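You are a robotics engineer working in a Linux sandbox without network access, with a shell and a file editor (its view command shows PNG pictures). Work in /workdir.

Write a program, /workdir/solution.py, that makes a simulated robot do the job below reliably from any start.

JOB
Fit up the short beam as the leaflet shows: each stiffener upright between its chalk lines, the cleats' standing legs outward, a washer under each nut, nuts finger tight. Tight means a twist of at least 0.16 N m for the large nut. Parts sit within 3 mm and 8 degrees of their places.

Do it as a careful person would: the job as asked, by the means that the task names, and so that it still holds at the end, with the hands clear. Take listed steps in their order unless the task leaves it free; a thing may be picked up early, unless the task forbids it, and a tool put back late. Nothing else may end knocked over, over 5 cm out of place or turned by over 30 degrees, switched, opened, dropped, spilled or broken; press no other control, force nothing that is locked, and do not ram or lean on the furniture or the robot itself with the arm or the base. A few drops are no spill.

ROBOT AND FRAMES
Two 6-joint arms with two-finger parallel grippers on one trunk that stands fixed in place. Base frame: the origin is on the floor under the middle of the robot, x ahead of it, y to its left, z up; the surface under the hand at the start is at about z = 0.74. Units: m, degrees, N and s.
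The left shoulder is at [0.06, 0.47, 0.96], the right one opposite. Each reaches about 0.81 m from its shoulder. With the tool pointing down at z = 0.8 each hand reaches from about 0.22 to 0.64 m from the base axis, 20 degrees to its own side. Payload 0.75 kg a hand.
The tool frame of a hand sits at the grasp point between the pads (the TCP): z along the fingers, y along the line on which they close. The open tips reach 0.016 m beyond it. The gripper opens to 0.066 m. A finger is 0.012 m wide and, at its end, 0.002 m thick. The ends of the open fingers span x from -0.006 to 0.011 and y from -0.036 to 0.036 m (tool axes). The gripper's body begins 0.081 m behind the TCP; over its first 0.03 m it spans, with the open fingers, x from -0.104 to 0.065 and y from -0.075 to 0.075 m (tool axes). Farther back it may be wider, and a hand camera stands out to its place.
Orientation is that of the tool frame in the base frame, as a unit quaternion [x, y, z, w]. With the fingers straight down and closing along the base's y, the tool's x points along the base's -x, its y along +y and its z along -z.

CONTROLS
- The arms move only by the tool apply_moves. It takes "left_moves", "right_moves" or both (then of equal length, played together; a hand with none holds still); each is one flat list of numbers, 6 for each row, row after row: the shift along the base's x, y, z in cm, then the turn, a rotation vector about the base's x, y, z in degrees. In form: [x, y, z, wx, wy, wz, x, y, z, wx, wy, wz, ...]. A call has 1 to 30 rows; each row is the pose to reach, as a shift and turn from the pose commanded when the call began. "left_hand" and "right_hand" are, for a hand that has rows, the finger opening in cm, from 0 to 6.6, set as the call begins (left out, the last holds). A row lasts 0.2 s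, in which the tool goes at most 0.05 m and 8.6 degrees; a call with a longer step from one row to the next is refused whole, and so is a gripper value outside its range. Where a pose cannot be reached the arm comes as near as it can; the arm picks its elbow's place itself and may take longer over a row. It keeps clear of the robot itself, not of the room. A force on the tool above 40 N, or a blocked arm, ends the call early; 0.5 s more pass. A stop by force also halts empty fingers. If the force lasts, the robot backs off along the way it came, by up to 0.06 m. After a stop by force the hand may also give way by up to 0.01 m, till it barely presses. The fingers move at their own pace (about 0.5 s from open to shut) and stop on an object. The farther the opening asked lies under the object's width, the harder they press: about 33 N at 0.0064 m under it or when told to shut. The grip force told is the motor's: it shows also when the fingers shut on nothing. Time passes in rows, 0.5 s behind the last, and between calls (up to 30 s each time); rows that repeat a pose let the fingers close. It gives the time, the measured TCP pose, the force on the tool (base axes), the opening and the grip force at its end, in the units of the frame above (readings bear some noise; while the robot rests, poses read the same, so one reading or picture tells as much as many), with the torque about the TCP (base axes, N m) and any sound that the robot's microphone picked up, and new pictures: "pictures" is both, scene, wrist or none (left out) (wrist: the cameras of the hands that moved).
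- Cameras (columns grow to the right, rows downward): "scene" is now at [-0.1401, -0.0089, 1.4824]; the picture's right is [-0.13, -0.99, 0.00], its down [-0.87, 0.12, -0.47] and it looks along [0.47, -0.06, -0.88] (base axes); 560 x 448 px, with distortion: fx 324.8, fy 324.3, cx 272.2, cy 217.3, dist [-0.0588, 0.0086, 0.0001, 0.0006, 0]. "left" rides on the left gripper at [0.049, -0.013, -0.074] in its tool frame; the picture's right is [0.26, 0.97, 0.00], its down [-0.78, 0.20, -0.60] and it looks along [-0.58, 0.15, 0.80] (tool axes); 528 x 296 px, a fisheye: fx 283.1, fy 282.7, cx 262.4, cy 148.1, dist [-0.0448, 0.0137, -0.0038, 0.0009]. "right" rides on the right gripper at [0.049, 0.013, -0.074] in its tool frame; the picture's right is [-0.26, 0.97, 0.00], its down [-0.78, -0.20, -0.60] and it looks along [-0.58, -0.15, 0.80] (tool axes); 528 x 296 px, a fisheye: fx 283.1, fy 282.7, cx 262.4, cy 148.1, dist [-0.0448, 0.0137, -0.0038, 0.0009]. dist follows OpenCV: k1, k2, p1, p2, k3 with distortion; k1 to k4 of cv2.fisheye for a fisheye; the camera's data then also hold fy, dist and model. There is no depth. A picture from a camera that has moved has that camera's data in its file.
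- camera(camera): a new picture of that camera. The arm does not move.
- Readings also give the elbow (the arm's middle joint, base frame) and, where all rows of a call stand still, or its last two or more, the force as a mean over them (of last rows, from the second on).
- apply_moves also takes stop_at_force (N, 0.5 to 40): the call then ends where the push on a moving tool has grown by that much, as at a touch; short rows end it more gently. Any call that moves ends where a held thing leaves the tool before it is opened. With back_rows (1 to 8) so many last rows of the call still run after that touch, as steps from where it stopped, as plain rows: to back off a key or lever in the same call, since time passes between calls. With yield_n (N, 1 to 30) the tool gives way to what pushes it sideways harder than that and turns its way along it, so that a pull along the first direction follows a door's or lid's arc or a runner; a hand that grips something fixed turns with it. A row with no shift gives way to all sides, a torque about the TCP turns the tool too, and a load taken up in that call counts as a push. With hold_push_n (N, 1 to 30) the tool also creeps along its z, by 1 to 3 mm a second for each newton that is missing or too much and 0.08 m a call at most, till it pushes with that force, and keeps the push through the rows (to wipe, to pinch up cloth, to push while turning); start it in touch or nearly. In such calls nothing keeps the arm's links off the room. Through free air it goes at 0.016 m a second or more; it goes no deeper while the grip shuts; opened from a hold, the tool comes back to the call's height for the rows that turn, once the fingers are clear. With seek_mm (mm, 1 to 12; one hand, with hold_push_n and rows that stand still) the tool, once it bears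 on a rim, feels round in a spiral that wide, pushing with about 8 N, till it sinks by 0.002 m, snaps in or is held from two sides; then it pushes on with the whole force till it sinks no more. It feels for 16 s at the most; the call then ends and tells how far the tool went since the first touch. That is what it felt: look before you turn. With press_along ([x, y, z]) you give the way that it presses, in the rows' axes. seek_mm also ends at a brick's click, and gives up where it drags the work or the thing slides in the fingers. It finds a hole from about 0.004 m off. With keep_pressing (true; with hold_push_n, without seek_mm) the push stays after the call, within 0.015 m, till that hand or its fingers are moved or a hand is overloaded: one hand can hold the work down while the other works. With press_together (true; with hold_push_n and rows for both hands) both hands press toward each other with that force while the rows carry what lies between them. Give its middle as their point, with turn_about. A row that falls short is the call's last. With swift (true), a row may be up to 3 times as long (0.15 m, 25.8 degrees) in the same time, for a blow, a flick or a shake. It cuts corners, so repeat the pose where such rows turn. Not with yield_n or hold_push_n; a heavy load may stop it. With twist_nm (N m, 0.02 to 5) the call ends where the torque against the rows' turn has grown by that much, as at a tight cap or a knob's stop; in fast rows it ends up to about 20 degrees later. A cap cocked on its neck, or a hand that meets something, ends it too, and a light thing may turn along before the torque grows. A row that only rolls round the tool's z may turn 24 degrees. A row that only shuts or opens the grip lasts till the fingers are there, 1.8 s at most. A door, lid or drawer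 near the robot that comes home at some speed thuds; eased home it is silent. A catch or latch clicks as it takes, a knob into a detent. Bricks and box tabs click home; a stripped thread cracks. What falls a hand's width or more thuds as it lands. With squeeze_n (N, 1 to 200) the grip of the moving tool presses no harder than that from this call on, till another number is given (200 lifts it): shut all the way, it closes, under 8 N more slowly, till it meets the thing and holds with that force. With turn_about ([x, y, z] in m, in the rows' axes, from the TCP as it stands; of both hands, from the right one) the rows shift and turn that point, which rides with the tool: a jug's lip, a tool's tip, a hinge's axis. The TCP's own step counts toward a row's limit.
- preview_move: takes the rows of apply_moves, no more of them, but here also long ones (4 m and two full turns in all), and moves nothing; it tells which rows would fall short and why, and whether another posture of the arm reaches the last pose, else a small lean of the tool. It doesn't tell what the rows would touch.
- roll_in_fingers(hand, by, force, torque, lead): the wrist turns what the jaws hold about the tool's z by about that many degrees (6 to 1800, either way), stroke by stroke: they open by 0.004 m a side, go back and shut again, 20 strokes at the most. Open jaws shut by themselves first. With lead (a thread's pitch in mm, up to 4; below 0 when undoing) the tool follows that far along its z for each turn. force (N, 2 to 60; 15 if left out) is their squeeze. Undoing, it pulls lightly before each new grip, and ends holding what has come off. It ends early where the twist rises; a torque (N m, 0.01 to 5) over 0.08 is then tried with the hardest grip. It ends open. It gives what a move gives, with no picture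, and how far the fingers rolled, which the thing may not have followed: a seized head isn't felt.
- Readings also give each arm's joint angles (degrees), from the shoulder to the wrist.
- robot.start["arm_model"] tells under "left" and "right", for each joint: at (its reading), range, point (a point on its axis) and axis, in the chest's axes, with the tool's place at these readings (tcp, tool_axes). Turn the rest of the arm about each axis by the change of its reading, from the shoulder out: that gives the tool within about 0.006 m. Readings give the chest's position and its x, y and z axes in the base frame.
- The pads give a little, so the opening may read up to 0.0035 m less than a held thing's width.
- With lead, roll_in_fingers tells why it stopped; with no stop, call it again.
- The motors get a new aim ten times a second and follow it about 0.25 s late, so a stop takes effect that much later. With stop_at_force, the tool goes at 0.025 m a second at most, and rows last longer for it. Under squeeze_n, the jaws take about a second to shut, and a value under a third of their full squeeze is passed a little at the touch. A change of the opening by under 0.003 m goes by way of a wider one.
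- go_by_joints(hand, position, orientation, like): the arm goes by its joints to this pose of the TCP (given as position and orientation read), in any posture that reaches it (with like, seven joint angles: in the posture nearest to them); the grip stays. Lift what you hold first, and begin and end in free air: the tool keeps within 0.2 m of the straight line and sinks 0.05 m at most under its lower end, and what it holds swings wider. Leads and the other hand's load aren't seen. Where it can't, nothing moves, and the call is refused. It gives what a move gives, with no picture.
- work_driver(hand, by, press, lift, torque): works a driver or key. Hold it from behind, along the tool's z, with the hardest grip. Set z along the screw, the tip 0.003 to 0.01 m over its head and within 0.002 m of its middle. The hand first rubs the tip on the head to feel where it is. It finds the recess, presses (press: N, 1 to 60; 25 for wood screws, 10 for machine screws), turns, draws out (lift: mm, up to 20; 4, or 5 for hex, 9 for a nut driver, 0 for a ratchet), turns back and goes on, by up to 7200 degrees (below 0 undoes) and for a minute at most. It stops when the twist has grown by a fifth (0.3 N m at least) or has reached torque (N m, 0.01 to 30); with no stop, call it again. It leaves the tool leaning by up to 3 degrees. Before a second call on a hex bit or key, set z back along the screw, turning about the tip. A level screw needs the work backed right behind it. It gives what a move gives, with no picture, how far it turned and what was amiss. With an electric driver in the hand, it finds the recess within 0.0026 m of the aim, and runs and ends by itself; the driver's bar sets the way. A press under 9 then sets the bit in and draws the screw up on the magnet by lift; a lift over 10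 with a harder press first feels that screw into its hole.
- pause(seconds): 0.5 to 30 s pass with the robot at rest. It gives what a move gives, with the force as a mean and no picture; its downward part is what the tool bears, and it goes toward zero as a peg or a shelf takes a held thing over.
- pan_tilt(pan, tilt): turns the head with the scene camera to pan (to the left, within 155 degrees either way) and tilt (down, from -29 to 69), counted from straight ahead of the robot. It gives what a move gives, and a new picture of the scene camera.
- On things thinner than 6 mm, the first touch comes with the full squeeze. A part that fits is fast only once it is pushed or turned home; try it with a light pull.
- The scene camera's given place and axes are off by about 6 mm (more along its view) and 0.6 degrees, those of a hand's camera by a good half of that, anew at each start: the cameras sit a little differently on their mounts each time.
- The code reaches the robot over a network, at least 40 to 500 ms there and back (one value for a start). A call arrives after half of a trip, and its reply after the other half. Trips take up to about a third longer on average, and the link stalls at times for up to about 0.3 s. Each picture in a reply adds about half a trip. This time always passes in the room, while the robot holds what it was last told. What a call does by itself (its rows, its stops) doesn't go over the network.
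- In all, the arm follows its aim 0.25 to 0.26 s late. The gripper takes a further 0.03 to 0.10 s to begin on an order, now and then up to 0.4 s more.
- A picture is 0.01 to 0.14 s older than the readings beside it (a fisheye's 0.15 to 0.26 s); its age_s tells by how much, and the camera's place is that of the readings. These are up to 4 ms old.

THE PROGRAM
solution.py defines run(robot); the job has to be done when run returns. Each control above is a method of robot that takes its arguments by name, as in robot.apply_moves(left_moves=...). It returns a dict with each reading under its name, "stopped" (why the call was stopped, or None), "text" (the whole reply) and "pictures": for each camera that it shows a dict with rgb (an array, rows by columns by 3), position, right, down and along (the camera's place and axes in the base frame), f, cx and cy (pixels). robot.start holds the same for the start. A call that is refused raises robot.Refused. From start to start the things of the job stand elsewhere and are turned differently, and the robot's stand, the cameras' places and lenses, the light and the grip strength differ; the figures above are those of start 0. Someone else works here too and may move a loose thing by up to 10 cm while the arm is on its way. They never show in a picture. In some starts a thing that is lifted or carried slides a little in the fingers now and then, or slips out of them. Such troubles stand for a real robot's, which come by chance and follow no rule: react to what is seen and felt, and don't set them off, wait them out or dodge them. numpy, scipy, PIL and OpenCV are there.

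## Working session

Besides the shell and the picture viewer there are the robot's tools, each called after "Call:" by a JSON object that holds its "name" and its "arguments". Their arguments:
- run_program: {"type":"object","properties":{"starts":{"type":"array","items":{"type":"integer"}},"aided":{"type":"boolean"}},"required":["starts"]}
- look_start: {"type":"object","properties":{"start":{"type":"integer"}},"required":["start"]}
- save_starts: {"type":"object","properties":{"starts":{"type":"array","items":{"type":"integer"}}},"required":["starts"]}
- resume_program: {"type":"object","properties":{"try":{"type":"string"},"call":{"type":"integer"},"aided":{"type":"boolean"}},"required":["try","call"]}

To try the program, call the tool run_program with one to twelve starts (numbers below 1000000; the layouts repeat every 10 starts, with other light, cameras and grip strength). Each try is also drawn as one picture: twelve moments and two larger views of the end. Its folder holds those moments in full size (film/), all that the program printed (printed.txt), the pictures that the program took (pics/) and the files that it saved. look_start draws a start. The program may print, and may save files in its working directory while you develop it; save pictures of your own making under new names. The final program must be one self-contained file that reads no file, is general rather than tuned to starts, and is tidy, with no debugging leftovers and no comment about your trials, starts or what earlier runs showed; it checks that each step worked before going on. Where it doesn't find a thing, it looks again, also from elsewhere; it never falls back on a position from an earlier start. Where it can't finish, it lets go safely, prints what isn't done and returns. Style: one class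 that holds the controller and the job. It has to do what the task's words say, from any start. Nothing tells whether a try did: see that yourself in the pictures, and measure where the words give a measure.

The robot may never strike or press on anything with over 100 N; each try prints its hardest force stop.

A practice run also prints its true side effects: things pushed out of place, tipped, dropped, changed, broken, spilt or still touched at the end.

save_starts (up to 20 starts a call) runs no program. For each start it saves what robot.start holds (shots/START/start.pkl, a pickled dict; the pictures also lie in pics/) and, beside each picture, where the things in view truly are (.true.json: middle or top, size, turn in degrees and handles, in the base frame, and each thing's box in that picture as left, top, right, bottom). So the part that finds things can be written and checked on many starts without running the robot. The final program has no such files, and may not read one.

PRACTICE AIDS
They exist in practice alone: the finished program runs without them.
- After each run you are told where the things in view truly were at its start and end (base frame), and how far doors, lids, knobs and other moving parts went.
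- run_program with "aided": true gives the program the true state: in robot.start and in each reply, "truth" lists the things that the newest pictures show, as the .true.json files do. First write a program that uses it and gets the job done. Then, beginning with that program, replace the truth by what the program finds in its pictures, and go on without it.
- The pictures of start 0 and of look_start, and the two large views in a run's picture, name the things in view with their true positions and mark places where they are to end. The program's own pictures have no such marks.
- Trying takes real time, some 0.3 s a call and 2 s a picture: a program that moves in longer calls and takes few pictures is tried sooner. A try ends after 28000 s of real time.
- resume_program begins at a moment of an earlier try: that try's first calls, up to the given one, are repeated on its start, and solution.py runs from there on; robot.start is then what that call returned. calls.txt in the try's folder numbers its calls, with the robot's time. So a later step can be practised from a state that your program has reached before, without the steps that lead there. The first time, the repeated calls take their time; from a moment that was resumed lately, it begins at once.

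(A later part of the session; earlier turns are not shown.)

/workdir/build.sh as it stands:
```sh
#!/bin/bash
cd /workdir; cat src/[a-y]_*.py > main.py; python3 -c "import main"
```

```bash
cd /workdir; cat src/h_nuts.py src/i_job.py; cat tail.py
```

```text
    # ------------------------------------------------------------ nuts

    def best_strokes(self, nut, point):
        """The grip that turns a nut at a point furthest in a stroke. Where room is short it also rolls at the ends."""
        solids, options = self.solids(nut), []
        for opening in (KINDS["nut"].opening, KINDS["nut"].release):
            for grip in sorted(grips_for("nut"), key=lambda grip: grip.cost):
                if options and grip.cost / 4 + 0.25 > cheapest(options).cost:
                    break
                if not (turns := self.sweep(grip, point, opening, solids, 0.006, 0.002 - 0.001 * (opening < 0.035))):
                    continue
                way = SimpleNamespace(grip=grip, opening=opening, turns=turns, low=turns[0], high=turns[1])
                for _ in range(12):
                    free = [self.room(grip.hand, opening, on_nut(way, point, turn), solids) > 0.001
                            for turn in (way.low - DEG, way.high + DEG)] if way.high - way.low < 30 * DEG else (0, 0)
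                    way.low, way.high = way.low - free[0] * DEG, way.high + free[1] * DEG
                way.cost = 2 / min(way.high - way.low + turns[1] - turns[0] + 0.01, 8.4) + grip.cost / 4
                options.append(way)
            if options and cheapest(options).cost < 1.2:
                break
        return cheapest(options)

    def sight_nut(self, hand, nut):
        """Measures the nut's height and turn on its stud. Returns whether it is there."""
        pic, seat = self.look(hand), self.seat_of(nut)
        for doubt in (0.0012, 0.005):
            fits = [search(pic, SHAPES["nut"], level((*seat[:2, 3], nut.pose[2, 3]), yaw_of(nut.pose) + turn * DEG),
                           spread_of((0.0004, 0.0004, doubt), (0.7, 0.7, 5)), self.solids(nut), tries=2)
                    for turn in (0, 15, -15, 30)]
            fit = max(filter(None, fits), key=lambda fit: fit.value, default=None)
            if fit and fit.share > 0.6:
                nut.pose = level(fit.pose[:3, 3], yaw_of(fit.pose))
                return True
        return False

    def find_nut(self, hand, nut):
        """Like sight_nut, but with a second look from further back; a nut that has gone is a fault."""
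        if not self.sight_nut(hand, nut):
            here = self.tool(hand)
            self.move(hand, self.view_of(hand, here, 0.03), 0.012, look=True)
            if not self.sight_nut(hand, nut):
                self.forget(nut)
                raise RuntimeError("a nut is not on its stud")
            self.move(hand, here, 0.008)

    def twist_felt(self, hand):
        """The torque with which a nut holds against the hand, from the wrist's last joint."""
        along = read_pose(self.reply, hand)[:3, 2]
        return (np.dot(self.reply[hand + "_moment"], -along) - WRIST_FRICTION) / -along[2]

    def stroke(self, nut, way, start, end, step, press=0.0):
        """Turns the gripped nut clockwise, following its thread."""
        hand, top = way.grip.hand, nut.pose[:3, 3] - press * UP
        poses = [on_nut(way, top - PITCH * (start - turn) / (2 * np.pi) * UP, turn)
                 for turn in np.linspace(start, end, int(np.ceil((start - end) / step)) + 1)[1:]]
        before = yaw_of(self.tool(hand) @ inverse(way.grip.pose))
        stop = self.follow(hand, poses, free=False, twist_nm=TIGHT + 0.1, swift=step > 8 * DEG)
        turned = (before - yaw_of(self.tool(hand) @ inverse(way.grip.pose)) + 0.3) % (2 * np.pi) - 0.3
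        nut.pose = level(nut.pose[:3, 3] - PITCH * turned / (2 * np.pi) * UP, yaw_of(nut.pose) - turned)
        return stop

    def tighten(self, nut, way, start):
        """Turns the gripped nut in small steps till it holds hard. Gives the turn reached and whether it did."""
        hand, turn, felt = way.grip.hand, start, 0.0
        while turn > way.low + DEG:
            end = max(turn - np.clip((TIGHT + 0.05 - felt) / 0.033, 3, 8) * DEG, way.low)
            stop, turn = self.stroke(nut, way, turn, end, 4 * DEG), end
            felt = self.twist_felt(hand)
            if stop or felt > TIGHT:
                return turn, True
        return turn, False

    def start_nut(self, hand, index, grip):
        """Turns the nut that was just set on a stud as far as the hand can, pressing, and lets it go."""
        arm, facts = self.arms[hand], KINDS["nut"]
        nut, now = arm.part, yaw_of(self.tool(hand) @ inverse(grip.pose))
        nut.seat = index
        nut.pose = level(self.seat_of(nut)[:3, 3] + (facts.entry - facts.probe) * UP, now)
        low, high = self.sweep(grip, nut.pose[:3, 3], facts.release, self.solids(nut), 0.006) or (now, now)
        low, arm.part = now - (now - low + 0.2) % (2 * np.pi) + 0.2, None
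        if low < now - DEG:
            way = SimpleNamespace(grip=grip, turns=(low, now))
            self.stroke(nut, way, now, max(low, now - 5.5), 7.5 * DEG, PRESS)
        self.relax(hand, facts.release)

    def run_down(self, nut):
        """Runs a nut down its stud, stroke by stroke, till it holds hard twice without giving way."""
        facts, way, planned_at, unseen, firm, idle = KINDS["nut"], None, np.inf, np.inf, False, 0.0
        lowest = height = nut.pose[2, 3] - self.seat_of(nut)[2, 3]
        while idle < 4 * np.pi:
            if not way or height < planned_at - 0.002:
                way = self.best_strokes(nut, self.seat_of(nut)[:3, 3])
                planned_at = -np.inf if way and way.cost < 1.2 or height < 0.003 else height
                if planned_at > 0:
                    way = self.best_strokes(nut, nut.pose[:3, 3] - 0.002 * UP)
                if not way:
                    raise RuntimeError("no hand can turn a nut")
                hand, now, unseen = way.grip.hand, way.turns[1], np.inf
                self.use(hand)
                self.travel(hand, shifted(on_nut(way, nut.pose[:3, 3], now), 0.015 * UP), opening=way.opening)
                wide = way.high - way.low > 75 * DEG
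                step = (20 if way.high - way.low > 2 and way.grip.cost < 0.1 else 7.5) * DEG
            start = way.high - (way.high - yaw_of(nut.pose)) % (60 * DEG) * wide
            back = [on_nut(way, nut.pose[:3, 3], turn) for turn in np.linspace(now, start, int(abs(start - now) / step) + 2)]
            self.follow(hand, back, way.opening, wait=2, look=bool(unseen > 2), swift=step > 8 * DEG)
            if unseen > 2:
                self.find_nut(hand, nut)
                unseen, height = 0.0, nut.pose[2, 3] - self.seat_of(nut)[2, 3]
                if firm > 1 and height < 0.0012 and wrap(gripped_at - yaw_of(nut.pose), 60 * DEG) < 6 * DEG:
                    nut.tight = True
                    return self.move(hand, self.view_of(hand, self.tool(hand), 0.025), 0.012)
                if height < lowest - 0.0005:
                    lowest, idle = height, 0.0
                start += wrap(yaw_of(nut.pose) - start, 60 * DEG) * wide
                start -= 60 * DEG * (start > way.high + 3 * DEG)
            self.settle(hand, on_nut(way, nut.pose[:3, 3], start), 0.0012, 2)
            self.send(hand, [self.arms[hand].aim], 0.0)
            if not self.gripping(hand, "nut"):
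                raise RuntimeError("the fingers missed a nut")
            gripped_at, press = yaw_of(nut.pose), PRESS * (height > facts.entry - facts.probe - 0.002)
            if height < 0.0008 or firm:
                now, hard = self.tighten(nut, way, start)
            else:
                now = max(way.low, start - (height - 0.0003) / PITCH * 2 * np.pi)
                hard = bool(self.stroke(nut, way, start, now, 7.5 * DEG if press else step, press))
            if hard or press:
                self.relax(hand, way.opening)
                now = start - (gripped_at - yaw_of(nut.pose) + 0.3) % (2 * np.pi) + 0.3
            if not self.arms[hand].aim_known:
                self.jump(hand, on_nut(way, nut.pose[:3, 3], now))
            firm, height = (firm + 1) * hard, nut.pose[2, 3] - self.seat_of(nut)[2, 3]
            unseen, idle = np.inf if hard else unseen + start - now, idle + max(start - now, 0.5 * hard)
        raise RuntimeError("a nut does not run down tight")

    # ------------------------------------------------------------ the job

    def open_seats(self, kind):
        taken = [part.seat for part in self.all_of(kind)]
        return [index for index in range(len(KINDS[kind].seats)) if index not in taken]

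    def undone(self, kind):
        """How many seats of a kind still lack their part, or their nut's last turn."""
        return len(KINDS[kind].seats) - sum(part.seat is not None and (kind != "nut" or part.tight)
                                            for part in self.all_of(kind))

    def next_leg(self, kind):
        """Pairs loose parts with open seats by nearness, and gives the first pair that has a plan."""
        parts, indices = self.loose(kind), self.open_seats(kind)
        seats = [self.beam @ KINDS[kind].seats[index] for index in indices]
        distances = np.array([[apart(part.pose, seat) ** 2 for seat in seats] for part in parts])
        pairs = sorted(zip(*linear_sum_assignment(distances)), key=lambda pair: (not parts[pair[0]].seen_close, pair[1]))
        pairs += [pair for pair in product(range(len(parts)), range(len(seats))) if pair not in pairs]
        for i, j in pairs:
            if leg := self.plan(parts[i], seats[j]):
                return parts[i], indices[j], leg
        return None

    def advance(self, kind):
        """Takes one part one leg further."""
        if kind == "nut" and (started := [nut for nut in self.all_of(kind) if nut.seat is not None and not nut.tight]):
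            return self.run_down(started[0])
        if not self.loose(kind) or self.missing(kind) and not self.searched:
            self.survey()
            self.scout(kind)
            self.searched = True
        if not self.loose(kind):
            raise RuntimeError(f"a {kind} was not found")
        if not (choice := self.next_leg(kind)):
            for part in self.loose(kind):
                if (pic := self.peer_at(part.pose[:3, 3])) and not self.sight_part(pic, part, 0.03):
                    self.forget(part)
            raise RuntimeError(f"no way was found to move a {kind}")
        part, index, leg = choice
        grip, seat = leg.take.grip, KINDS[kind].seats[index]
        put = inverse(self.beam) @ leg.put
        if not self.reach_for(part, leg.take):
            return None
        self.grasp(part, grip)
        if leg.manner == "drag":
            return self.drag(grip.hand, self.beam @ put)
        if leg.manner == "relay":
            return self.set_down(grip.hand, self.beam @ put, grip)
        self.insert(grip.hand, seat, self.beam @ put, grip)
        if kind == "nut":
            return self.start_nut(grip.hand, index, grip)
        if not self.is_seated(self.let_go(grip.hand, KINDS[kind].release), part, seat):
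            raise RuntimeError(f"the {kind} is not on its seat")
        part.seat = index
        if kind == "washer":
            part.pose = self.beam @ seat

    def recover(self):
        """Leaves the hands empty and open after a fault."""
        for hand, arm in self.arms.items():
            if arm.part and not self.gripping(hand, arm.part.kind):
                self.forget(arm.part)
                arm.part = None
            if arm.part:
                self.put_aside(hand)
            elif arm.opening < 0.01:
                self.relax(hand, min(self.reply[hand + "_grip_width"] + 0.012, 0.066))

    def put_aside(self, hand):
        arm = self.arms[hand]
        grip = SimpleNamespace(hand=hand, pose=inverse(arm.hold), opening=KINDS[arm.part.kind].opening)
        solids, here = self.solids(), self.tool(hand)
        for spot in sorted(self.free_spots(arm.part), key=lambda spot: apart(spot, here)):
            if way := self.way_at(arm.part.kind, spot, grip, solids, 0.025):
                return self.set_down(hand, way.tool, grip)
        raise RuntimeError(f"there is no room to put the {arm.part.kind} down")

    def inspect(self):
        """Looks once more at the stiffeners, which nothing holds in their places."""
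        for part in self.all_of("stiffener"):
            pic = self.peer_at(self.seat_of(part)[:3, 3] + 0.02 * UP, 0.11)
            if pic and not self.is_seated(pic, part, KINDS["stiffener"].seats[part.seat]):
                part.seat = None
                raise RuntimeError("a stiffener has left its place")
        self.inspected = True

    def prepare(self):
        for hand in SIDE:
            self.jump(hand, PARKED[hand])
        self.find_workplace()
        self.survey()
        for hand in SIDE:
            if not self.learn_arm(hand):
                raise RuntimeError(f"the {hand} camera did not find the beam")
            self.park(hand)

    def fit_up(self):
        """Works through the leaflet's steps; gives up after several faults or many moves without headway."""
        fewest, patience = np.inf, 0
        while not self.inspected:
            if (left := sum(map(self.undone, KINDS))) < fewest:
                fewest, patience = left, 24
            if (patience := patience - 1) < 0:
                return
            try:
                self.recover()
                kind = next(filter(self.undone, KINDS), None)
                self.advance(kind) if kind else self.inspect()
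            except self.faults as fault:
                print("Trouble:", fault)
                patience -= 3

    def withdraw(self):
        self.recover()
        for hand in SIDE:
            self.park(hand)

    def do_job(self):
        for steps in ((self.prepare, self.fit_up), (self.withdraw,)):
            try:
                for step in steps:
                    step()
            except self.faults as fault:
                print("Stopped:", fault)
        left = [f"{count} x {kind}" for kind in KINDS if (count := self.undone(kind))]
        print("Not done: " + ", ".join(left) if left else "The beam is fitted up.")


def run(robot):
    BeamFitter(robot).do_job()


# ======== development tail
import pickle, time, traceback, os, sys
np.set_printoptions(precision=1,suppress=True,linewidth=250)
NAMES={'stiffener plate':'stiffener','end cleat':'cleat','thick washer':'washer','large nut':'nut'}
class Rec:
    def __init__(s,robot):
        s._r=robot; s.start=robot.start; s.Refused=robot.Refused; s._f=open('log.pkl','wb'); s.n=0; s.truth=[]; s._put('start',{},robot.start)
    def _put(s,name,kw,r):
        r=dict(r); s.truth=r.get('truth') or s.truth; s.time=r.get('time_s',getattr(s,'time',0))
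        r['pictures']={k:{**{a:b for a,b in p.items() if a!='rgb'},'png':cv2.imencode('.png',p['rgb'][:,:,::-1])[1].tobytes()} for k,p in r.get('pictures',{}).items()}
        pickle.dump((name,kw,r),s._f); s._f.flush()
    def __getattr__(s,name):
        def f(**kw):
            r=getattr(s._r,name)(**kw); s.n+=1; s._put(name,kw,r)
            snd=[l for l in r['text'].split('\n') if 'sound' in l or 'heard' in l]
            if r.get('stopped') or snd: LOG(f"   !{s.n}",(r.get('stopped') or '')[:110],*snd)
            return r
        return f
_lf=[]
def LOG(*a):
    if not _lf: _lf.append(open('dev.txt','w'))
    print(*a,file=_lf[0],flush=True)
def show(pic,items,name=None,s=1.5):
    im=cv2.resize(np.clip(pic.rgb[:,:,::-1]*(0.75+0.25*pic.free[...,None]),0,255).astype(np.uint8),None,fx=s,fy=s,interpolation=cv2.INTER_CUBIC).copy()
    for k,(thing,pose,*b) in enumerate(items):
        e=seen_edges(pic,thing,pose,b[0] if b else ())
        if len(e):
            for p in pixels_of(pic,carry(pose,e[:,:3])): cv2.circle(im,tuple(np.rint(((p+0.5)*s-0.5)*16).astype(int).tolist()),12,[(0,255,0),(255,0,255),(0,255,255),(255,255,0)][k%4],-1,cv2.LINE_AA,4)
    if name: cv2.imwrite(name,im)
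    return im
class Dev(BeamFitter):
    def __init__(s,robot): super().__init__(Rec(robot)); os.makedirs('ov',exist_ok=True); s.lastfit=None
    def tag(s): return f"{s.robot.n}/{s.robot.time:.0f}s"
    def rel(s,pose): p=inverse(s.beam)@pose; return f"{p[:3,3]*1000} y{yaw_of(p)/DEG:.0f}"
    def true(s,kind,pose):
        t=[t for t in s.robot.truth if NAMES.get(t['name'])==kind]
        if not t: return ''
        t=min(t,key=lambda t:np.linalg.norm(t['centre'][:2]-pose[:2,3])); return f"true {t['centre'][:2]} z{t['foot_top_z'][0]} y{t['yaw']:.0f} t{t['tilt']}"
    def state(s):
        with open('states.pkl','ab') as f: pickle.dump((s.robot.n,{k:v for k,v in vars(s).items() if k not in('robot','reply','lastfit','faults','bf')}),f)
    def keep(s,pic,what,items,**more):
        show(pic,items,f"ov/{s.robot.n:04d}_{what}.jpg")
        with open('looks.pkl','ab') as f: pickle.dump(dict(n=s.robot.n,what=what,pose=pic.pose,free=np.packbits(pic.free),beam=s.beam,things=s.things,**more),f)
    def convincing(s,pic,kind,fit): s.lastfit=fit; return super().convincing(pic,kind,fit)
    def fs(s,f): return f"s{f.share:.2f} q{f.quality:.2f} n{f.size:.0f}" if f else 'nofit'
    def sight_beam(s,hand,pic): s.bf=super().sight_beam(hand,pic); return s.bf
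    def learn_arm(s,h): r=super().learn_arm(h); LOG(s.tag(),'arm',h,r,s.beam[:3,3]*1000,s.arms[h].offsets/DEG,s.arms[h].mount[:3,3]*1000); return r
    def survey(s): super().survey(); LOG(s.tag(),'survey',' '.join(f"{t.kind[:2]}{np.rint(t.pose[:2,3]*1000).astype(int)}" for t in s.things if t.seat is None))
    def notice(s,pic,kind):
        n=len(s.things); super().notice(pic,kind); s.keep(pic,'notice_'+kind,[(SHAPES[t.kind],t.pose) for t in s.all_of(kind)])
        if pic.fisheye: LOG(s.tag(),'notice',kind,len(s.things)-n)
    def advance(s,kind): s.state(); return super().advance(kind)
    def next_leg(s,kind):
        t=time.process_time(); r=super().next_leg(kind)
        if r: p,i,l=r; LOG(s.tag(),'PLAN',kind,s.rel(p.pose),'->',i,l.manner,l.take.grip.hand,f"c{l.cost:.1f} t{to_polar(l.take.grip.hand,l.take.tool)[4]/DEG:.0f} h{heading_of(l.take.tool)/DEG:.0f}>{heading_of(l.put)/DEG:.0f} {time.process_time()-t:.0f}s")
        return r
    def look(s,h):
        a=s.arms[h]; b=a.hold; pic=super().look(h)
        if a.part:
            d=untwist(a.hold@inverse(b)); tool=s.tool(h)
            LOG(s.tag(),' held',(a.hold[:3,3]-b[:3,3])*1000,d[3:]/DEG,'same' if a.hold is b else '','beam',s.fs(s.bf),'at',s.rel(tool@a.hold),f"lean{lean_of(tool@a.hold)/DEG:.1f}",s.true(a.part.kind,tool))
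            s.keep(pic,'held',[(SHAPES[a.part.kind],tool@a.hold),(SHAPES['beam'],s.beam,s.solids(fixed=False)+placed(SHAPES[a.part.kind],tool@a.hold))],hold=b,hand=h,kind=a.part.kind,tool=tool)
        return pic
    def sight_part(s,pic,part,*a):
        b=part.pose; s.lastfit=None; r=super().sight_part(pic,part,*a)
        LOG(s.tag(),' see',r,s.fs(s.lastfit),s.rel(part.pose),'moved',(part.pose-b)[:3,3]*1000,'beam',s.fs(s.bf),s.true(part.kind,part.pose))
        s.keep(pic,'see',[(SHAPES[part.kind],s.lastfit.pose if s.lastfit else part.pose,s.solids(part))],guess=b,kind=part.kind); return r
    def grasp(s,part,grip):
        h=grip.hand
        try: super().grasp(part,grip)
        finally: LOG(s.tag(),' grasp w',s.reply[h+'_grip_width'],s.reply[h+'_finger_force'],'off',s.arms[h].part and untwist(s.arms[h].hold@grip.pose)[[0,2,4]]*(1000,1000,57))
    def move(s,h,goal,*a,**k):
        r=super().move(h,goal,*a,**k)
        if k.get('free')==False: LOG(s.tag(),'  contact move err',gap(goal,s.tool(h))[:3]*1000,'F',s.reply[h+'_force'],s.arms[h].part and s.rel(s.tool(h)@s.arms[h].hold))
        return r
    def is_seated(s,pic,part,seat):
        r=super().is_seated(pic,part,seat); LOG(s.tag(),' seated',r,s.rel(part.pose),f"lean{lean_of(part.pose)/DEG:.1f}",'beam',s.fs(s.bf),s.true(part.kind,part.pose))
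        s.keep(pic,'seated',[(SHAPES[part.kind],part.pose,s.solids(part)),(SHAPES['beam'],s.beam,s.solids(fixed=False))],kind=part.kind); return r
    def upgrade(s):
        for t in s.things: vars(t).setdefault('tight',False)
    def best_strokes(s,nut,p):
        t=time.process_time(); w=super().best_strokes(nut,p); LOG(s.tag(),' strokes',w and f"{w.grip.hand} t{to_polar(w.grip.hand,w.grip.pose)[4]/DEG:.0f} {(np.array([w.low,*w.turns,w.high])+heading_of(w.grip.pose))/DEG} op{w.opening} {time.process_time()-t:.0f}s"); return w
    def sight_nut(s,h,nut):
        b=nut.pose; r=super().sight_nut(h,nut); LOG(s.tag(),f"  nut {r} z{(nut.pose-s.seat_of(nut))[2,3]*1000:.1f} d{(nut.pose-b)[:3,3]*1000} {wrap(yaw_of(nut.pose)-yaw_of(b),60*DEG)/DEG:.0f}",s.true('nut',nut.pose).split(']')[-1],'|',' '.join(getattr(s,'sk',[]))); s.sk=[]
        s.keep(s.hand_picture(h),'nut',[(SHAPES['nut'],nut.pose,s.solids(nut))],guess=b); return r
    def stroke(s,nut,way,start,end,step,press=0.0):
        h=way.grip.hand; y=s.true('nut',nut.pose).split()[-2:-1]; r=super().stroke(nut,way,start,end,step,press); y2=s.true('nut',nut.pose).split()[-2:-1]
        d=f"{(float(y[0][1:])-float(y2[0][1:])+20)%360-20:.0f}" if y and y2 else ''
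        s.sk=getattr(s,'sk',[])+[f"{(start-end)/DEG:.0f}>{d}:{s.twist_felt(h)*100:.0f}"+'!'*bool(r)]; return r
    def tighten(s,*a): s.sk=getattr(s,'sk',[])+['T']; return super().tighten(*a)
def print(*a,**k):
    import builtins
    builtins.print(*a,**k)
    if 'file' not in k: LOG('PRINT',*a,*([traceback.format_exc()] if sys.exc_info()[0] not in (None,RuntimeError) else []))
def run(robot):
    s=Dev(robot)
    try: s.do_job()
    except Exception: LOG(traceback.format_exc()); raise
    finally: LOG(s.tag(),'END',{k:s.undone(k) for k in KINDS})
```

```bash
cd /workdir; cat src/e_find.py src/f_plan.py; cat sl.sh mk.sh ed.py
```

```text
    # ------------------------------------------------------------ finding things

    def add(self, kind, pose, holder=None):
        self.things.append(SimpleNamespace(kind=kind, pose=pose, holder=holder, seat=None, seen_close=False,
                                           tight=False))
        return self.things[-1]

    def forget(self, part):
        self.things, self.searched = [thing for thing in self.things if thing is not part], False

    def all_of(self, kind):
        return [thing for thing in self.things if thing.kind == kind]

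    def seat_of(self, part):
        return self.beam @ KINDS[part.kind].seats[part.seat]

    def loose(self, kind):
        return [part for part in self.all_of(kind) if part.seat is None]

    def missing(self, kind):
        return len(KINDS[kind].seats) - len(self.all_of(kind))

    def scene_picture(self):
        """A picture from the head, with its pose put right by the beam, and the parked hands masked out."""
        pic = picture(self.robot.camera(camera="scene")["pictures"]["scene"])
        spread = adjoint(inverse(self.beam) @ pic.pose) @ spread_of(0.008, 0.8)
        fit = search(pic, SHAPES["beam"], self.beam, spread, self.solids(fixed=False))
        if fit and fit.share > 0.5:
            pic.pose = self.beam @ inverse(fit.pose) @ pic.pose
        for hand in SIDE:
            cover_solids(pic, placed(hand_shape(hand, 0.066), self.tool(hand)), 4)
        return pic

    def find_workplace(self):
        """Finds the beam, the leaflet, the bench, the washers' rack and the stiffeners' holders."""
        for pan, tilt in ((0, 50), (0, 42), (15, 55), (-15, 55)):
            fit = find_beam(picture(self.robot.pan_tilt(pan=pan, tilt=tilt)["pictures"]["scene"]))
            if fit:
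                break
        else:
            raise RuntimeError("the beam was not found")
        self.beam = self.beam_guess = level((*fit.pose[:2, 3], BENCH_Z + BEARER), wrap(yaw_of(fit.pose), np.pi))
        pic = self.scene_picture()
        cover_solids(pic, placed(SHAPES["beam"], self.beam), 1)
        if fit := find_leaflet(pic, self.beam):
            cover_solids(pic, placed(SHAPES["leaflet"], self.add("leaflet", fit.pose).pose))
        self.bench = find_bench(pic, self.beam)
        keep_to(pic, self.bench)
        for kind in ("rack", "full holder", "full holder"):
            fits = scan(pic, kind, self.beam, self.bench)
            if not fits or fits[0].quality < 0.45:
                continue
            pose = level((*fits[0].pose[:2, 3], BENCH_Z), yaw_of(fits[0].pose))
            cover_solids(pic, placed(SHAPES[kind], pose))
            fixture = self.add(kind.split()[-1], pose)
            for x in PEGS_X if kind == "rack" else ():
                self.add("washer", pose @ level((x, 0, PEG_Z)), fixture)
            if kind != "rack":
                self.add("stiffener", pose @ level((0, 0, SLOT_Z)), fixture)

    def convincing(self, pic, kind, fit):
        if kind == "nut" and not pic.fisheye and (fit.quality < 0.56 or darkness(pic, self.beam, fit.pose) > 0.7):
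            return False
        return fit.size > 4 and fit.share > 0.66 and fit.quality > 0.48

    def notice(self, pic, kind):
        """Adds the parts of a kind that a picture shows on the bench, in place of any that have gone."""
        known = [part for part in self.loose(kind) if self.on_bench(part.pose)]
        pic = SimpleNamespace(**{**vars(pic), "free": pic.free.copy()})
        cover_solids(pic, placed(SHAPES["beam"], self.beam), 1)
        for thing in self.things:
            if all(thing is not part for part in known):
                cover_solids(pic, placed(SHAPES[thing.kind], thing.pose))
        area = hull(np.r_[self.bench.corners, self.bench.corners - (0.05 * pic.fisheye, 0, 0)])
        keep_to(pic, area)
        found = []
        for fit in scan(pic, kind, self.beam, area):
            others = [body for pose in found for body in placed(SHAPES[kind], pose)]
            if self.convincing(pic, kind, fit) and clearance(SHAPES[kind], shifted(fit.pose, UP / 500), others) > -0.001:
                found.append(fit.pose)
        gone = [part for part in known if all(apart(part.pose, pose) > 0.018 for pose in found)
                and in_view(pic, pixels_of(pic, part.pose[None, :3, 3]), 10)[0]]
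        for pose in found[:len(KINDS[kind].seats)]:
            if all(apart(part.pose, pose) > 0.018 for part in known):
                if not self.missing(kind) and gone:
                    self.forget(gone.pop())
                if self.missing(kind):
                    self.add(kind, level((*pose[:2, 3], self.beam[2, 3] - BEARER), yaw_of(pose)))

    def survey(self):
        for hand in SIDE:
            self.park(hand)
        pic = self.scene_picture()
        for kind in ("nut", "cleat", "stiffener", "washer"):
            if self.missing(kind) or any(self.on_bench(part.pose) for part in self.loose(kind)):
                self.notice(pic, kind)

    def peer_at(self, point, distance=0.17):
        """Brings the better placed hand's camera to look at a point. Gives the hand and its picture, or None."""
        views = []
        for hand, tilt, turn in product(SIDE, (-20, -5, 10, 25, 40), (0, 40, -40, 90, -90)):
            bearing = np.arctan2(*(point - SHOULDER[hand])[1::-1])
            tool = self.aloft(hand, pointing(point, bearing + turn * DEG, tilt * DEG) @ frame((0.02, 0, -distance)))
            strain = self.strain(hand, tool)
            if strain < 0.9 and self.room(hand, 0.066, tool, self.solids()) > 0.01:
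                views.append(SimpleNamespace(hand=hand, tool=tool, cost=strain + (tilt + 20) / 40 + abs(turn) / 90))
        if not views:
            return None
        view = cheapest(views)
        self.use(view.hand)
        self.travel(view.hand, view.tool, opening=0.066, look=True)
        return self.look(view.hand)

    def scout(self, kind):
        """Searches the bench with the hand cameras, first where the head cannot see."""
        x, y, z = self.beam[:3, 3]
        rows = [max(self.bench.low[0], 0.22) + 0.03, x - 0.12, x + 0.02, x + 0.14]
        for row, across in product(rows, (-0.24, -0.06, 0.12, 0.3, 0.48, -0.42)):
            if not self.missing(kind):
                return
            if pic := self.peer_at(np.array([row, y + across, z - BEARER])):
                self.notice(pic, kind)

    def look(self, hand):
        """The hand's picture, with the camera's pose checked against the beam and what it holds found anew."""
        arm, pic = self.arms[hand], self.hand_picture(hand)
        camera = MOUNT[hand] @ arm.mount
        rest = SimpleNamespace(**{**vars(pic), "free": pic.free.copy()})
        if arm.part:
            thing, tool = SHAPES[arm.part.kind], pic.pose @ inverse(camera)
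            spread = adjoint(inverse(arm.hold)) @ spread_of((0.001, 0.0003, 0.001), (1, 1.5, 0.4))
            fits = [search(pic, thing, tool @ arm.hold, spread * (k, 1, k, 1, k, 1)) for k in (1, 4)]
            fit = max(filter(None, fits), key=lambda fit: fit.value + 2 * (fit is fits[0]), default=None)
            if fit and fit.share > 0.6:
                arm.hold = inverse(tool) @ fit.pose
            cover_solids(rest, placed(thing, tool @ arm.hold), 3)
        self.sight_beam(hand, rest)
        pic.pose = rest.pose
        return pic

    def sight_part(self, pic, part, reach=0.012):
        """Finds a resting part's exact pose near where it is believed to be. Returns whether it is there."""
        kind, pose, blockers = part.kind, part.pose, self.solids(part)
        if kind == "stiffener" and part.holder:
            kind, pose, blockers = "full holder", part.pose @ level((0, 0, -SLOT_Z)), []
        within = 180 if kind == "nut" or kind == "cleat" and not part.seen_close else 8
        found = hunt(pic, edge_field(pic), SHAPES[kind], pose, yaws_of(kind, within), reach)
        fits = [polish(pic, SHAPES[kind], start, blockers, 0.001) for start in [pose] + [pose for _, pose in found[:3]]]
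        fit = max(filter(None, fits), key=lambda fit: fit.value, default=None)
        if fit and kind == "full holder":
            part.holder.pose = fit.pose
            fit = refine(pic, SHAPES["stiffener"], fit.pose @ level((0, 0, SLOT_Z)),
                         spread_of((0.0005, 0.0003, 0.0003), 0.2), self.solids(part), reaches=(4, 3))
        if not fit or not self.convincing(pic, part.kind, fit):
            return False
        turn = wrap(yaw_of(fit.pose) - yaw_of(part.pose), PERIOD[part.kind] * DEG) * (part.kind != "washer")
        part.pose, part.seen_close = level(fit.pose[:3, 3], yaw_of(part.pose) + turn), True
        return True

    # ------------------------------------------------------------ planning
    # A way is a grip with the tool's pose at one place, and a cost.

    def solids(self, without=None, fixed=True):
        """All that stands on the bench, but for what the hands hold."""
        away = [without] + [arm.part for arm in self.arms.values()]
        solids = [body for thing in self.things if all(thing is not other for other in away)
                  for body in placed(SHAPES[thing.kind], thing.pose)]
        return solids + (placed(SHAPES["beam"], self.beam) + [PLATFORM]) * fixed

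    def strain(self, hand, tool, rise=0.0):
        """How hard a pose, and one that much higher, is for an arm: from 0 for easy to 1 at its limits."""
        span = stretch(hand, tool)
        if not 0.2 < span < REACH:
            return np.inf
        q = self.motor_angles(hand, tool) / DEG
        return max((span - 0.54) / (REACH - 0.54), (-q[2] - 50) / 16, (q[1] - 55) / 14.3, (abs(q[3]) - 60) / 40,
                   (30 - q[4]) / 18, (q[4] - 100) / 20, (abs(q[5]) - 130) / 33,
                   self.strain(hand, shifted(tool, rise * UP)) if rise else 0)

    @staticmethod
    def room(hand, opening, tool, solids):
        """How freely the hand stands at a pose; that its fingertips come close to a floor does not count."""
        return clearance(hand_shape(hand, opening), shifted(tool, 0.002 * UP), solids)

    def way_at(self, kind, pose, grip, solids, rise, blockers=()):
        """The best way to hold a part at a pose by a grip and raise it, with a view past the blockers."""
        tools = [pose @ level((0, 0, 0), turn * DEG) @ grip.pose for turn in range(0, 360, max(PERIOD[kind], 20))]
        reached = [(strain ** 2 + 0.3 * (to_polar(grip.hand, tool)[3] / np.pi) ** 2, tool) for tool in tools
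                   if (strain := self.strain(grip.hand, tool, rise)) < 1]
        ways = []
        for cost, tool in sorted(reached, key=lambda option: option[0]):
            if ways and cost > cheapest(ways).cost:
                break
            room = self.room(grip.hand, grip.opening, tool, solids)
            if room > 0.002:
                eye = carry(tool, MOUNT[grip.hand][:3, 3] - 0.04 * UP)
                unseen = hidden(blockers, eye, carry(pose, SHAPES[kind].points[::5]), 0).mean()
                ways.append(SimpleNamespace(grip=grip, tool=tool, cost=cost + 2 * unseen + max(2 - room / 0.0025, 0)))
        return cheapest(ways)

    def sweep(self, grip, point, opening, solids, rise, margin=0.002):
        """The widest range of turns (low, high) through which a hand can take a round part at a point, or None."""
        middle = np.arctan2(*(point - SHOULDER[grip.hand])[1::-1]) - heading_of(grip.pose)

        def works(turn):
            tool = level(point, middle + turn * DEG) @ grip.pose
            return self.strain(grip.hand, tool, rise) < 1 and self.room(grip.hand, opening, tool, solids) > margin

        for step in (12, 2):
            turns = np.arange(-180, 180, step)
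            starts, ends = np.flatnonzero(np.diff(np.r_[0, list(map(works, turns)), 0])).reshape(-1, 2).T
            if len(starts):
                low, high = turns[starts[np.argmax(ends - starts)]], turns[ends[np.argmax(ends - starts)] - 1]
                while works(low - 1):
                    low -= 1
                while works(high + 1):
                    high += 1
                return middle + low * DEG, middle + high * DEG
        return None

    def way_to_seat(self, kind, seat, grip, solids):
        """A washer is let go over its seat, higher where room is short; a nut is set on the top of its stud."""
        facts = KINDS[kind]
        if kind in ("stiffener", "cleat"):
            return self.way_at(kind, seat, grip, solids, facts.hover)
        for rise in (0.005, 0.009, 0.013, 0.016) if kind == "washer" else (facts.entry - facts.probe,):
            point = seat[:3, 3] + rise * UP
            turns = self.sweep(grip, point, facts.release, solids, facts.hover - rise)
            if turns and turns[1] - turns[0] > 3 * DEG:
                low, high = turns
                spare = min(20 * DEG, (high - low) / 2)
                turn = high - spare / 2 if kind == "nut" else np.clip(-heading_of(grip.pose), low + spare, high - spare)
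                return SimpleNamespace(grip=grip, tool=level(point, turn) @ grip.pose,
                                       cost=0.4 / (high - low) + 50 * rise * (kind == "washer"))
        return None

    def ways_to_take(self, part, pose, grips, rise=0.02):
        others = self.solids(part)
        solids = others + placed(SHAPES[part.kind], pose)
        ways = list(filter(None, (self.way_at(part.kind, pose, grip, solids, rise, others) for grip in grips)))
        for way in ways:
            way.cost += way.grip.cost
        return sorted(ways, key=lambda way: way.cost)

    def on_bench(self, pose):
        return pose[2, 3] < self.beam[2, 3] - BEARER + 0.002

    def can_lift(self, part, pose):
        """Whether the beam leaves the way up free."""
        solids = placed(SHAPES["beam"], self.beam)
        return not self.on_bench(pose) or all(clearance(SHAPES[part.kind], shifted(pose, rise * UP), solids) > 0.0025
                                              for rise in (0.006, 0.02, 0.05))

    def well_on_bench(self, part, pose):
        return depth_in(self.bench, carry(pose, SHAPES[part.kind].points[::3]) + 0.05 * UP).min() > 0.018

    def free_spots(self, part):
        """Poses on the bench where the part would lie clear of all else."""
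        turns = {"stiffener": 6, "cleat": 12, "nut": 2, "washer": 1}[part.kind]
        step, solids = 0.025 if part.kind == "stiffener" else 0.04, self.solids(part)
        poses = (level((x, y, self.beam[2, 3] - BEARER), turn * PERIOD[part.kind] / turns * DEG) for x, y, turn in
                 product(np.arange(0.27, self.beam[0, 3] + 0.06, step), np.arange(-0.5, 0.51, 0.05), range(turns)))
        return [pose for pose in poses
                if self.well_on_bench(part, pose) and clearance(SHAPES[part.kind], pose, solids, 0.02) > 0.016]

    def drag_spots(self, part):
        """Poses to which the part can slide straight over the bench."""
        thing, solids, spots = SHAPES[part.kind], self.solids(part), []
        now = min(clearance(thing, part.pose, solids), 0.002) - 0.0005
        for angle in np.arange(12) * np.pi / 6:
            for centimetres in range(1, 13):
                pose = shifted(part.pose, centimetres / 100 * rot_z(angle)[:, 0])
                room = clearance(thing, pose, solids)
                if room < now:
                    break
                if centimetres % 3 == 0 and room > 0.01 and self.can_lift(part, pose) and self.well_on_bench(part, pose):
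                    spots.append(pose)
        return spots

    def detour(self, part, takes, onward, dragging):
        """The best leg to a place on the bench where one of the onward ways (if any are given) can take the part."""
        takes, onward = ([way for hand in SIDE for way in [way for way in ways if way.grip.hand == hand][:5]]
                         for ways in (takes, sorted(onward, key=lambda way: way.cost + way.grip.cost)))

        def leg_to(spot, solids):
            there = solids and solids + placed(SHAPES[part.kind], spot)
            rest = min((way.cost + way.grip.cost + take.cost for way in onward
                        if (take := self.way_at(part.kind, spot, way.grip, there, 0.02))), default=None) if onward else 0
            legs = []
            for take in takes if rest is not None else ():
                hand, slid = take.grip.hand, shifted(take.tool, spot[:3, 3] - part.pose[:3, 3])
                if not dragging:
                    put = self.way_at(part.kind, spot, take.grip, solids, 0.02)
                elif self.strain(hand, slid) < 1 and self.room(hand, take.grip.opening, slid, solids) > 0.002:
                    put = SimpleNamespace(tool=slid, cost=self.strain(hand, slid) ** 2)
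                else:
                    put = None
                if put:
                    legs.append(SimpleNamespace(take=take, put=put.tool, manner="drag" if dragging else "relay",
                                                cost=1.5 + take.cost + put.cost + rest + apart(spot, part.pose)))
            return cheapest(legs)

        spots = self.drag_spots(part) if dragging else self.free_spots(part)
        ranked = sorted((leg.cost, index) for index, spot in enumerate(spots) if (leg := leg_to(spot, [])))
        solids, legs = self.solids(part), []
        for cost, index in ranked:
            if legs and cost > cheapest(legs).cost - 0.3:
                break
            legs += filter(None, [leg_to(spots[index], solids)])
        return cheapest(legs)

    def plan(self, part, seat):
        """The next leg of a part's way: straight to its seat, else carried or dragged to a better place."""
        kind, solids, on_bench = part.kind, self.solids(part), self.on_bench(part.pose)
        grips = grips_for(kind, on_bench)
        rise = KINDS[kind].hover if part.pose[2, 3] > self.beam[2, 3] + 0.02 else 0.02
        takes = self.ways_to_take(part, part.pose, grips, rise) if self.can_lift(part, part.pose) else []
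        legs = []
        for take in takes:
            if legs and take.cost > cheapest(legs).cost:
                break
            if put := self.way_to_seat(kind, seat, take.grip, solids):
                legs.append(SimpleNamespace(take=take, put=put.tool, manner="seat", cost=take.cost + put.cost))
        if legs and cheapest(legs).cost < 3:
            return cheapest(legs)
        onward = list(filter(None, (self.way_to_seat(kind, seat, grip, solids) for grip in grips_for(kind, True))))
        if takes and onward:
            legs += filter(None, [self.detour(part, takes, onward, False)])
        if not legs and onward and on_bench:
            takes = self.ways_to_take(part, part.pose, grips_for(kind, True, True), 0.0)
            return self.detour(part, takes, onward, True) or self.detour(part, takes, [], True)
        return cheapest(legs)
#!/bin/bash
# short log: sl.sh run [grep pattern]
sed 's/beam s[0-9.]* q[0-9.]* n[0-9]*//; s/contact move err/cm/; s/  */ /g' runs/$1*/dev.txt | cut -c1-190 | grep -E "${2:-.}"
#!/bin/bash
cd /workdir; ./build.sh && cat main.py tail.py "$@" > solution.py && python3 -c "import solution"
def sub(f,a,b):
    f=f if '/' in f or f=='tail.py' else 'src/'+f
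    s=open(f).read(); assert s.count(a)==1,(f,s.count(a),a); open(f,'w').write(s.replace(a,b))
def cut(f,a,b,new):
    s=open('src/'+f).read(); i=s.index(a); j=s.index(b,i) if b else len(s); open('src/'+f,'w').write(s[:i]+new+s[j:])
```

```bash
cd /workdir; ./mk.sh
```

```text
(no output)
```

Call:
{"name": "run_program", "arguments": {"starts": [36,30], "aided": true}}

```text
start 36: the program ran to its end; ended at 294 s after 127 calls; force stops 0; side effects: trim cleat1 is still touched; picture: runs/013_start36/film.png
truly, at the start (base frame, m): stiffener plate middle [0.45, 0.245, 0.762], turned -90.0 degrees; end cleat middle [0.667, 0.215, 0.765], turned -101.0 degrees; stiffener plate middle [0.45, -0.445, 0.762], turned -90.0 degrees; end cleat middle [0.601, -0.422, 0.765], turned -73.0 degrees; thick washer middle [0.42, 0.086, 0.758], turned -90.0 degrees; thick washer middle [0.42, 0.032, 0.758], turned -90.0 degrees; thick washer middle [0.42, -0.022, 0.758], turned -90.0 degrees; thick washer middle [0.42, -0.076, 0.758], turned -90.0 degrees; large nut middle [0.381, -0.146, 0.746], turned -72.0 degrees; large nut middle [0.37, -0.203, 0.746], turned 27.0 degrees; large nut middle [0.436, -0.243, 0.746], turned 1.0 degrees; large nut middle [0.504, -0.333, 0.746], turned 15.0 degrees
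truly, at the end (base frame, m): stiffener plate middle [0.595, -0.055, 0.814], turned -180.0 degrees; end cleat middle [0.604, 0.203, 0.849], turned 159.0 degrees; stiffener plate middle [0.595, -0.145, 0.814], turned -180.0 degrees; end cleat middle [0.601, -0.422, 0.765], turned -73.0 degrees; thick washer middle [0.42, 0.086, 0.758], turned -90.0 degrees; thick washer middle [0.42, 0.032, 0.758], turned -90.0 degrees; thick washer middle [0.42, -0.022, 0.758], turned -90.0 degrees; thick washer middle [0.42, -0.076, 0.758], turned -90.0 degrees; large nut middle [0.381, -0.146, 0.746], turned -72.0 degrees; large nut middle [0.37, -0.203, 0.746], turned 27.0 degrees; large nut middle [0.436, -0.243, 0.746], turned 1.0 degrees; large nut middle [0.504, -0.333, 0.746], turned 15.0 degrees; beam leaflet middle [0.874, -0.081, 0.873], turned -97.0 degrees
Trouble: the stiffener is not on its seat
Trouble: the right arm's move ended early: stopped in row 7 (right hand): the arm was blocked; the commanded pose is now the measured one
Trouble: the right arm's move ended early: stopped in row 5 (right hand): the arm was blocked; the commanded pose is now the measured one
Trouble: the right arm's move ended early: stopped in row 5 (right hand): the arm was blocked; the commanded pose is now the measured one
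Trouble: the left arm's move ended early: stopped in row 6 (left hand): the arm was blocked; the commanded pose is now the measured one
Trouble: the left arm's move ended early: stopped in row 5 (left hand): the arm was blocked; the commanded pose is now the measured one
Trouble: the left arm's move ended early: stopped in row 6 (left hand): the arm was blocked; the commanded pose is now the measured one
Trouble: the left arm's move ended early: stopped in row 9 (left hand): the arm was blocked; the commanded pose is now the measured one
Trouble: the left arm's move ended early: stopped in row 8 (left hand): the arm was blocked; the commanded pose is now the measured one
Trouble: the left arm's move ended early: stopped in row 5 (left hand): the arm was blocked; the commanded pose is now the measured one
Stopped: the left arm's move ended early: stopped in row 13 (left hand): the arm was blocked; the commanded pose is now the measured one
Not done: 2 x cleat, 4 x washer, 4 x nut

start 30: the program ran to its end; ended at 954 s after 446 calls; force stops 0; side effects: none; picture: runs/013_start30/film.png
truly, at the start (base frame, m): stiffener plate middle [0.3, 0.295, 0.762], turned -90.0 degrees; end cleat middle [0.418, 0.22, 0.765], turned -128.0 degrees; stiffener plate middle [0.3, -0.395, 0.762], turned -90.0 degrees; end cleat middle [0.492, -0.298, 0.765], turned 25.0 degrees; thick washer middle [0.27, 0.136, 0.758], turned -90.0 degrees; thick washer middle [0.27, 0.082, 0.758], turned -90.0 degrees; thick washer middle [0.27, 0.028, 0.758], turned -90.0 degrees; thick washer middle [0.27, -0.026, 0.758], turned -90.0 degrees; large nut middle [0.35, -0.04, 0.746], turned -119.0 degrees; large nut middle [0.26, -0.122, 0.746], turned -15.0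 degrees; large nut middle [0.374, -0.26, 0.746], turned 1.0 degrees; large nut middle [0.236, -0.258, 0.746], turned 17.0 degrees; beam leaflet middle [0.674, 0.011, 0.873], turned -76.0 degrees
truly, at the end (base frame, m): stiffener plate middle [0.445, -0.005, 0.814], turned 0.0 degrees; end cleat middle [0.444, 0.112, 0.82], turned 90.0 degrees; stiffener plate middle [0.445, -0.096, 0.814], turned -180.0 degrees; end cleat middle [0.446, -0.211, 0.82], turned -90.0 degrees; thick washer middle [0.417, 0.099, 0.803], turned -15.0 degrees; thick washer middle [0.473, 0.1, 0.803], turned -30.0 degrees; thick washer middle [0.418, -0.199, 0.803], turned -160.0 degrees; thick washer middle [0.474, -0.2, 0.803], turned -160.0 degrees; large nut middle [0.473, 0.1, 0.812], turned 7.0 degrees; large nut middle [0.417, 0.1, 0.812], turned -178.0 degrees; large nut middle [0.376, -0.26, 0.747], turned 5.0 degrees; large nut middle [0.236, -0.258, 0.746], turned 17.0 degrees
Trouble: the right arm's move ended early: stopped in row 5 (right hand): the held thing left the tool; the commanded pose is now the measured one
Trouble: the right arm's move ended early: stopped in row 5 (right hand): the held thing left the tool; the commanded pose is now the measured one
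Trouble: the right arm's move ended early: stopped in row 5 (right hand): the held thing left the tool; the commanded pose is now the measured one
Not done: 2 x nut
```

```bash
cd /workdir; ./sl.sh 013_start36 | head -70
```

```text
5/5s survey le[876 -75] ra[420 10] wa[420 91] wa[420 37] wa[420 -17] wa[420 -71] ho[449 247] st[449 247] ho[ 452 -441] st[ 452 -441] nu[ 370 -198] nu[ 437 -239] nu[ 382 -144] nu[ 505 -329] c
10/36s arm left True [593.2 -95. 751.1] [ 0.6 -0.3 0.2 -0.7 1.2 0.2] [ 1.3 1.7 -2.6]
16/61s arm right True [593.5 -95.1 751.6] [-0.5 -0. -0.1 2.7 -0.2 0.2] [ 2.8 -3. -2.7]
17/65s PLAN stiffener [-143.7 344.7 -9. ] y-90 -> 0 relay left c4.1 t0 h-90>-90 1s
18/71s see True s0.88 q0.59 n76 [-145.3 345. -9.2] y-90 moved [-1.6 0.3 -0.2] true [0.45, 0.245] z0.743 y-90 t0
19/73s see True s0.95 q0.75 n86 [-144.9 345.3 -8.4] y-90 moved [0.4 0.3 0.8] beam nofit true [0.45, 0.245] z0.743 y-90 t0
23/79s grasp w 0.0076 33.6 off [-0. -1.5 -0. ]
24/83s held [-0.2 0.1 -0.2] [-0.1 -0.4 -0.2] at [-223.4 193.3 15.4] y-91 lean0.7 true [0.372, 0.095] z0.767 y-90 t0
26/86s cm [-0.6 1.1 2.3] F [-4.3, 5.6, 4.0] [-222.7 198. -11.6] y-90
29/91s see True s0.85 q0.55 n117 [-222.3 196.4 -12. ] y-91 moved [ 0.4 -1.6 -0. ] beam nofit true [0.373, 0.1] z0.74 y-90 t0
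29/91s PLAN stiffener [-222.3 196.4 -12. ] y-91 -> 0 seat right c1.5 t40 h90>0 0s
31/103s see True s0.91 q0.53 n105 [-221.7 200.2 -12.8] y-90 moved [ 0.6 3.8 -0.9] beam nofit true [0.373, 0.1] z0.74 y-90 t0
34/107s grasp w 0.0077 32.6 off [ 1.1 -0.6 0.1]
35/114s held [-0.1 -0.1 0.2] [ 0. 0.1 -0.1] at [ 1.4 44.2 101.6] y-0 lean0.3 true [0.597, -0.056] z0.853 y180 t0
36/115s held [ 0.1 -0.1 -0. ] [ 0.1 0.1 -0.1] at [-0.7 46. 86.9] y-0 lean0.1 true [0.594, -0.054] z0.839 y-180 t0
40/121s cm [-0.3 0.3 1.1] F [1.8, 0.9, -1.3] [-0.3 45.5 70. ] y-0
41/123s cm [-0. 0.1 0. ] F [-0.1, 0.8, -2.1] [-0.1 45.2 48.5] y-0
42/125s cm [0.4 0.2 0.7] F [1.6, 2.3, 1.5] [ 0.5 45.3 43.2] y0
45/129s seated False [-0.4 47.7 44.4] y0 lean2.6 true [0.595, -0.054] z0.795 y-180 t0
PRINT Trouble: the stiffener is not on its seat
45/129s PLAN stiffener [-0.4 47.7 44.4] y0 -> 0 seat right c2.2 t46 h1>0 0s
46/132s see True s0.94 q0.75 n86 [-1.8 47.8 44.6] y-0 moved [-1.4 0.1 0.2] true [0.595, -0.054] z0.795 y-180 t0
51/139s grasp w 0.0076 33.3 off [ 0. -0.2 -0.1]
 !52 stopped in row 7 (right hand): the arm was blocked; the commanded pose is now the measured one
PRINT Trouble: the right arm's move ended early: stopped in row 7 (right hand): the arm was blocked; the commanded pose is now the measured one
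 !55 stopped in row 5 (right hand): the arm was blocked; the commanded pose is now the measured one
PRINT Trouble: the right arm's move ended early: stopped in row 5 (right hand): the arm was blocked; the commanded pose is now the measured one
 !58 stopped in row 5 (right hand): the arm was blocked; the commanded pose is now the measured one
PRINT Trouble: the right arm's move ended early: stopped in row 5 (right hand): the arm was blocked; the commanded pose is now the measured one
61/158s held [0. 0. 0.] [0. 0. 0.] same at [-220.7 96. 13.2] y90 lean0.3 true [0.374, -0.003] z0.745 y-90 t12
63/162s cm [1.5 3.1 7.5] F [-5.1, -3.9, 5.2] [-219.9 100.1 -6.4] y89
66/166s see True s0.85 q0.54 n92 [-219.4 104.6 -12.4] y90 moved [ 0.5 4.5 -0.4] beam nofit true [0.375, 0.004] z0.74 y-90 t0
66/166s PLAN stiffener [-219.4 104.6 -12.4] y90 -> 0 seat right c1.5 t40 h91>0 0s
67/170s see True s0.85 q0.51 n107 [-219.3 104.8 -12.9] y90 moved [ 0.1 0.2 -0.4] beam nofit true [0.375, 0.004] z0.74 y-90 t0
72/177s grasp w 0.0075 33.2 off [-0.6 -0.1 -0.3]
73/183s held [2.1 0. 1.2] [ 0. 0.1 -0. ] at [-2.4 42.6 94.2] y-0 lean0.6 true [0.592, -0.058] z0.846 y180 t1
74/185s held [ 0. -0.1 -0. ] [ 0.1 0. -0.1] at [-0.4 45.6 88.8] y-0 lean0.2 true [0.594, -0.055] z0.841 y180 t0
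79/193s cm [ 0. -0.1 -0. ] F [2.4, 2.0, -2.8] [-0.1 45. 69. ] y-0
80/195s cm [ 0.3 -0.6 -0.8] F [1.9, 0.8, -2.9] [ 0.3 44.6 47.7] y-1
81/196s cm [0.7 0. 0.8] F [1.1, -0.6, -1.2] [ 0.8 45.1 43.3] y-0
84/200s seated True [-0. 44.6 44. ] y-0 lean0.4 true [0.595, -0.055] z0.795 y-180 t0
84/200s PLAN stiffener [-146.6 -344.2 -9. ] y-90 -> 1 seat right c1.4 t25 h90>0 0s
85/207s see True s0.98 q0.78 n70 [-144.5 -343.3 -9.3] y-90 moved [ 2.1 0.9 -0.3] true [0.45, -0.445] z0.743 y-90 t0
86/210s see True s0.98 q0.80 n78 [-144.2 -343.1 -9. ] y-90 moved [0.3 0.1 0.3] true [0.45, -0.445] z0.743 y-90 t0
89/214s grasp w 0.0077 32.6 off [ 0.8 0.2 -0.2]
90/220s held [ 0.1 -0.2 0. ] [ 0. 0.1 -0.2] at [ 1.1 -46.7 102.6] y0 lean0.1 true [0.594, -0.146] z0.855 y-180 t0
91/222s held [-0.1 0.2 -0. ] [-0.2 -0.1 0. ] at [ -0.3 -44.4 88.9] y0 lean0.1 true [0.592, -0.144] z0.841 y-180 t0
95/228s cm [0.5 2.1 3.6] F [3.1, 0.5, 1.2] [ 0.7 -42.8 72.6] y0
96/230s cm [2.1 0.1 4.1] F [4.1, 0.2, -0.7] [ 2.4 -44.8 52.6] y-0
97/232s cm [ 2.3 -0.4 6.1] F [2.7, 0.7, 1.1] [ 2.7 -45.1 48.6] y-0
98/234s cm [ 2.4 -0.3 7.7] F [-4.9, -3.0, 1.6] [ 2.8 -45.1 48.2] y-0
101/238s seated True [ 0. -45.2 44.4] y-0 lean0.4 true [0.595, -0.145] z0.795 y-180 t0
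101/238s PLAN cleat [ 77.9 315.5 -12. ] y-101 -> 0 relay left c3.4 t30 h-10>-120 1s
103/250s see True s0.88 q0.64 n166 [ 72. 315.7 -11.8] y-101 moved [-5.9 0.2 0.2] true [0.667, 0.215] z0.74 y-101 t0
104/252s see True s0.84 q0.62 n212 [ 72. 316. -11.8] y-101 moved [-0. 0.3 0. ] true [0.667, 0.215] z0.74 y-101 t0
108/258s grasp w 0.0058 33.4 off [ 0.2 1.4 -0.5]
 !109 stopped in row 6 (left hand): the arm was blocked; the commanded pose is now the measured one
PRINT Trouble: the left arm's move ended early: stopped in row 6 (left hand): the arm was blocked; the commanded pose is now the measured one
 !110 stopped in row 5 (left hand): the arm was blocked; the commanded pose is now the measured one
 !111 stopped (left hand): the arm was blocked; the commanded pose is now the measured one
 !112 stopped in row 5 (left hand): the arm was blocked; the commanded pose is now the measured one
PRINT Trouble: the left arm's move ended early: stopped in row 5 (left hand): the arm was blocked; the commanded pose is now the measured one
 !115 stopped in row 6 (left hand): the arm was blocked; the commanded pose is now the measured one
PRINT Trouble: the left arm's move ended early: stopped in row 6 (left hand): the arm was blocked; the commanded pose is now the measured one
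 !118 stopped in row 9 (left hand): the arm was blocked; the commanded pose is now the measured one
PRINT Trouble: the left arm's move ended early: stopped in row 9 (left hand): the arm was blocked; the commanded pose is now the measured one
 !121 stopped in row 8 (left hand): the arm was blocked; the commanded pose is now the measured one
PRINT Trouble: the left arm's move ended early: stopped in row 8 (left hand): the arm was blocked; the commanded pose is now the measured one
 !124 stopped in row 5 (left hand): the arm was blocked; the commanded pose is now the measured one
PRINT Trouble: the left arm's move ended early: stopped in row 5 (left hand): the arm was blocked; the commanded pose is now the measured one
```

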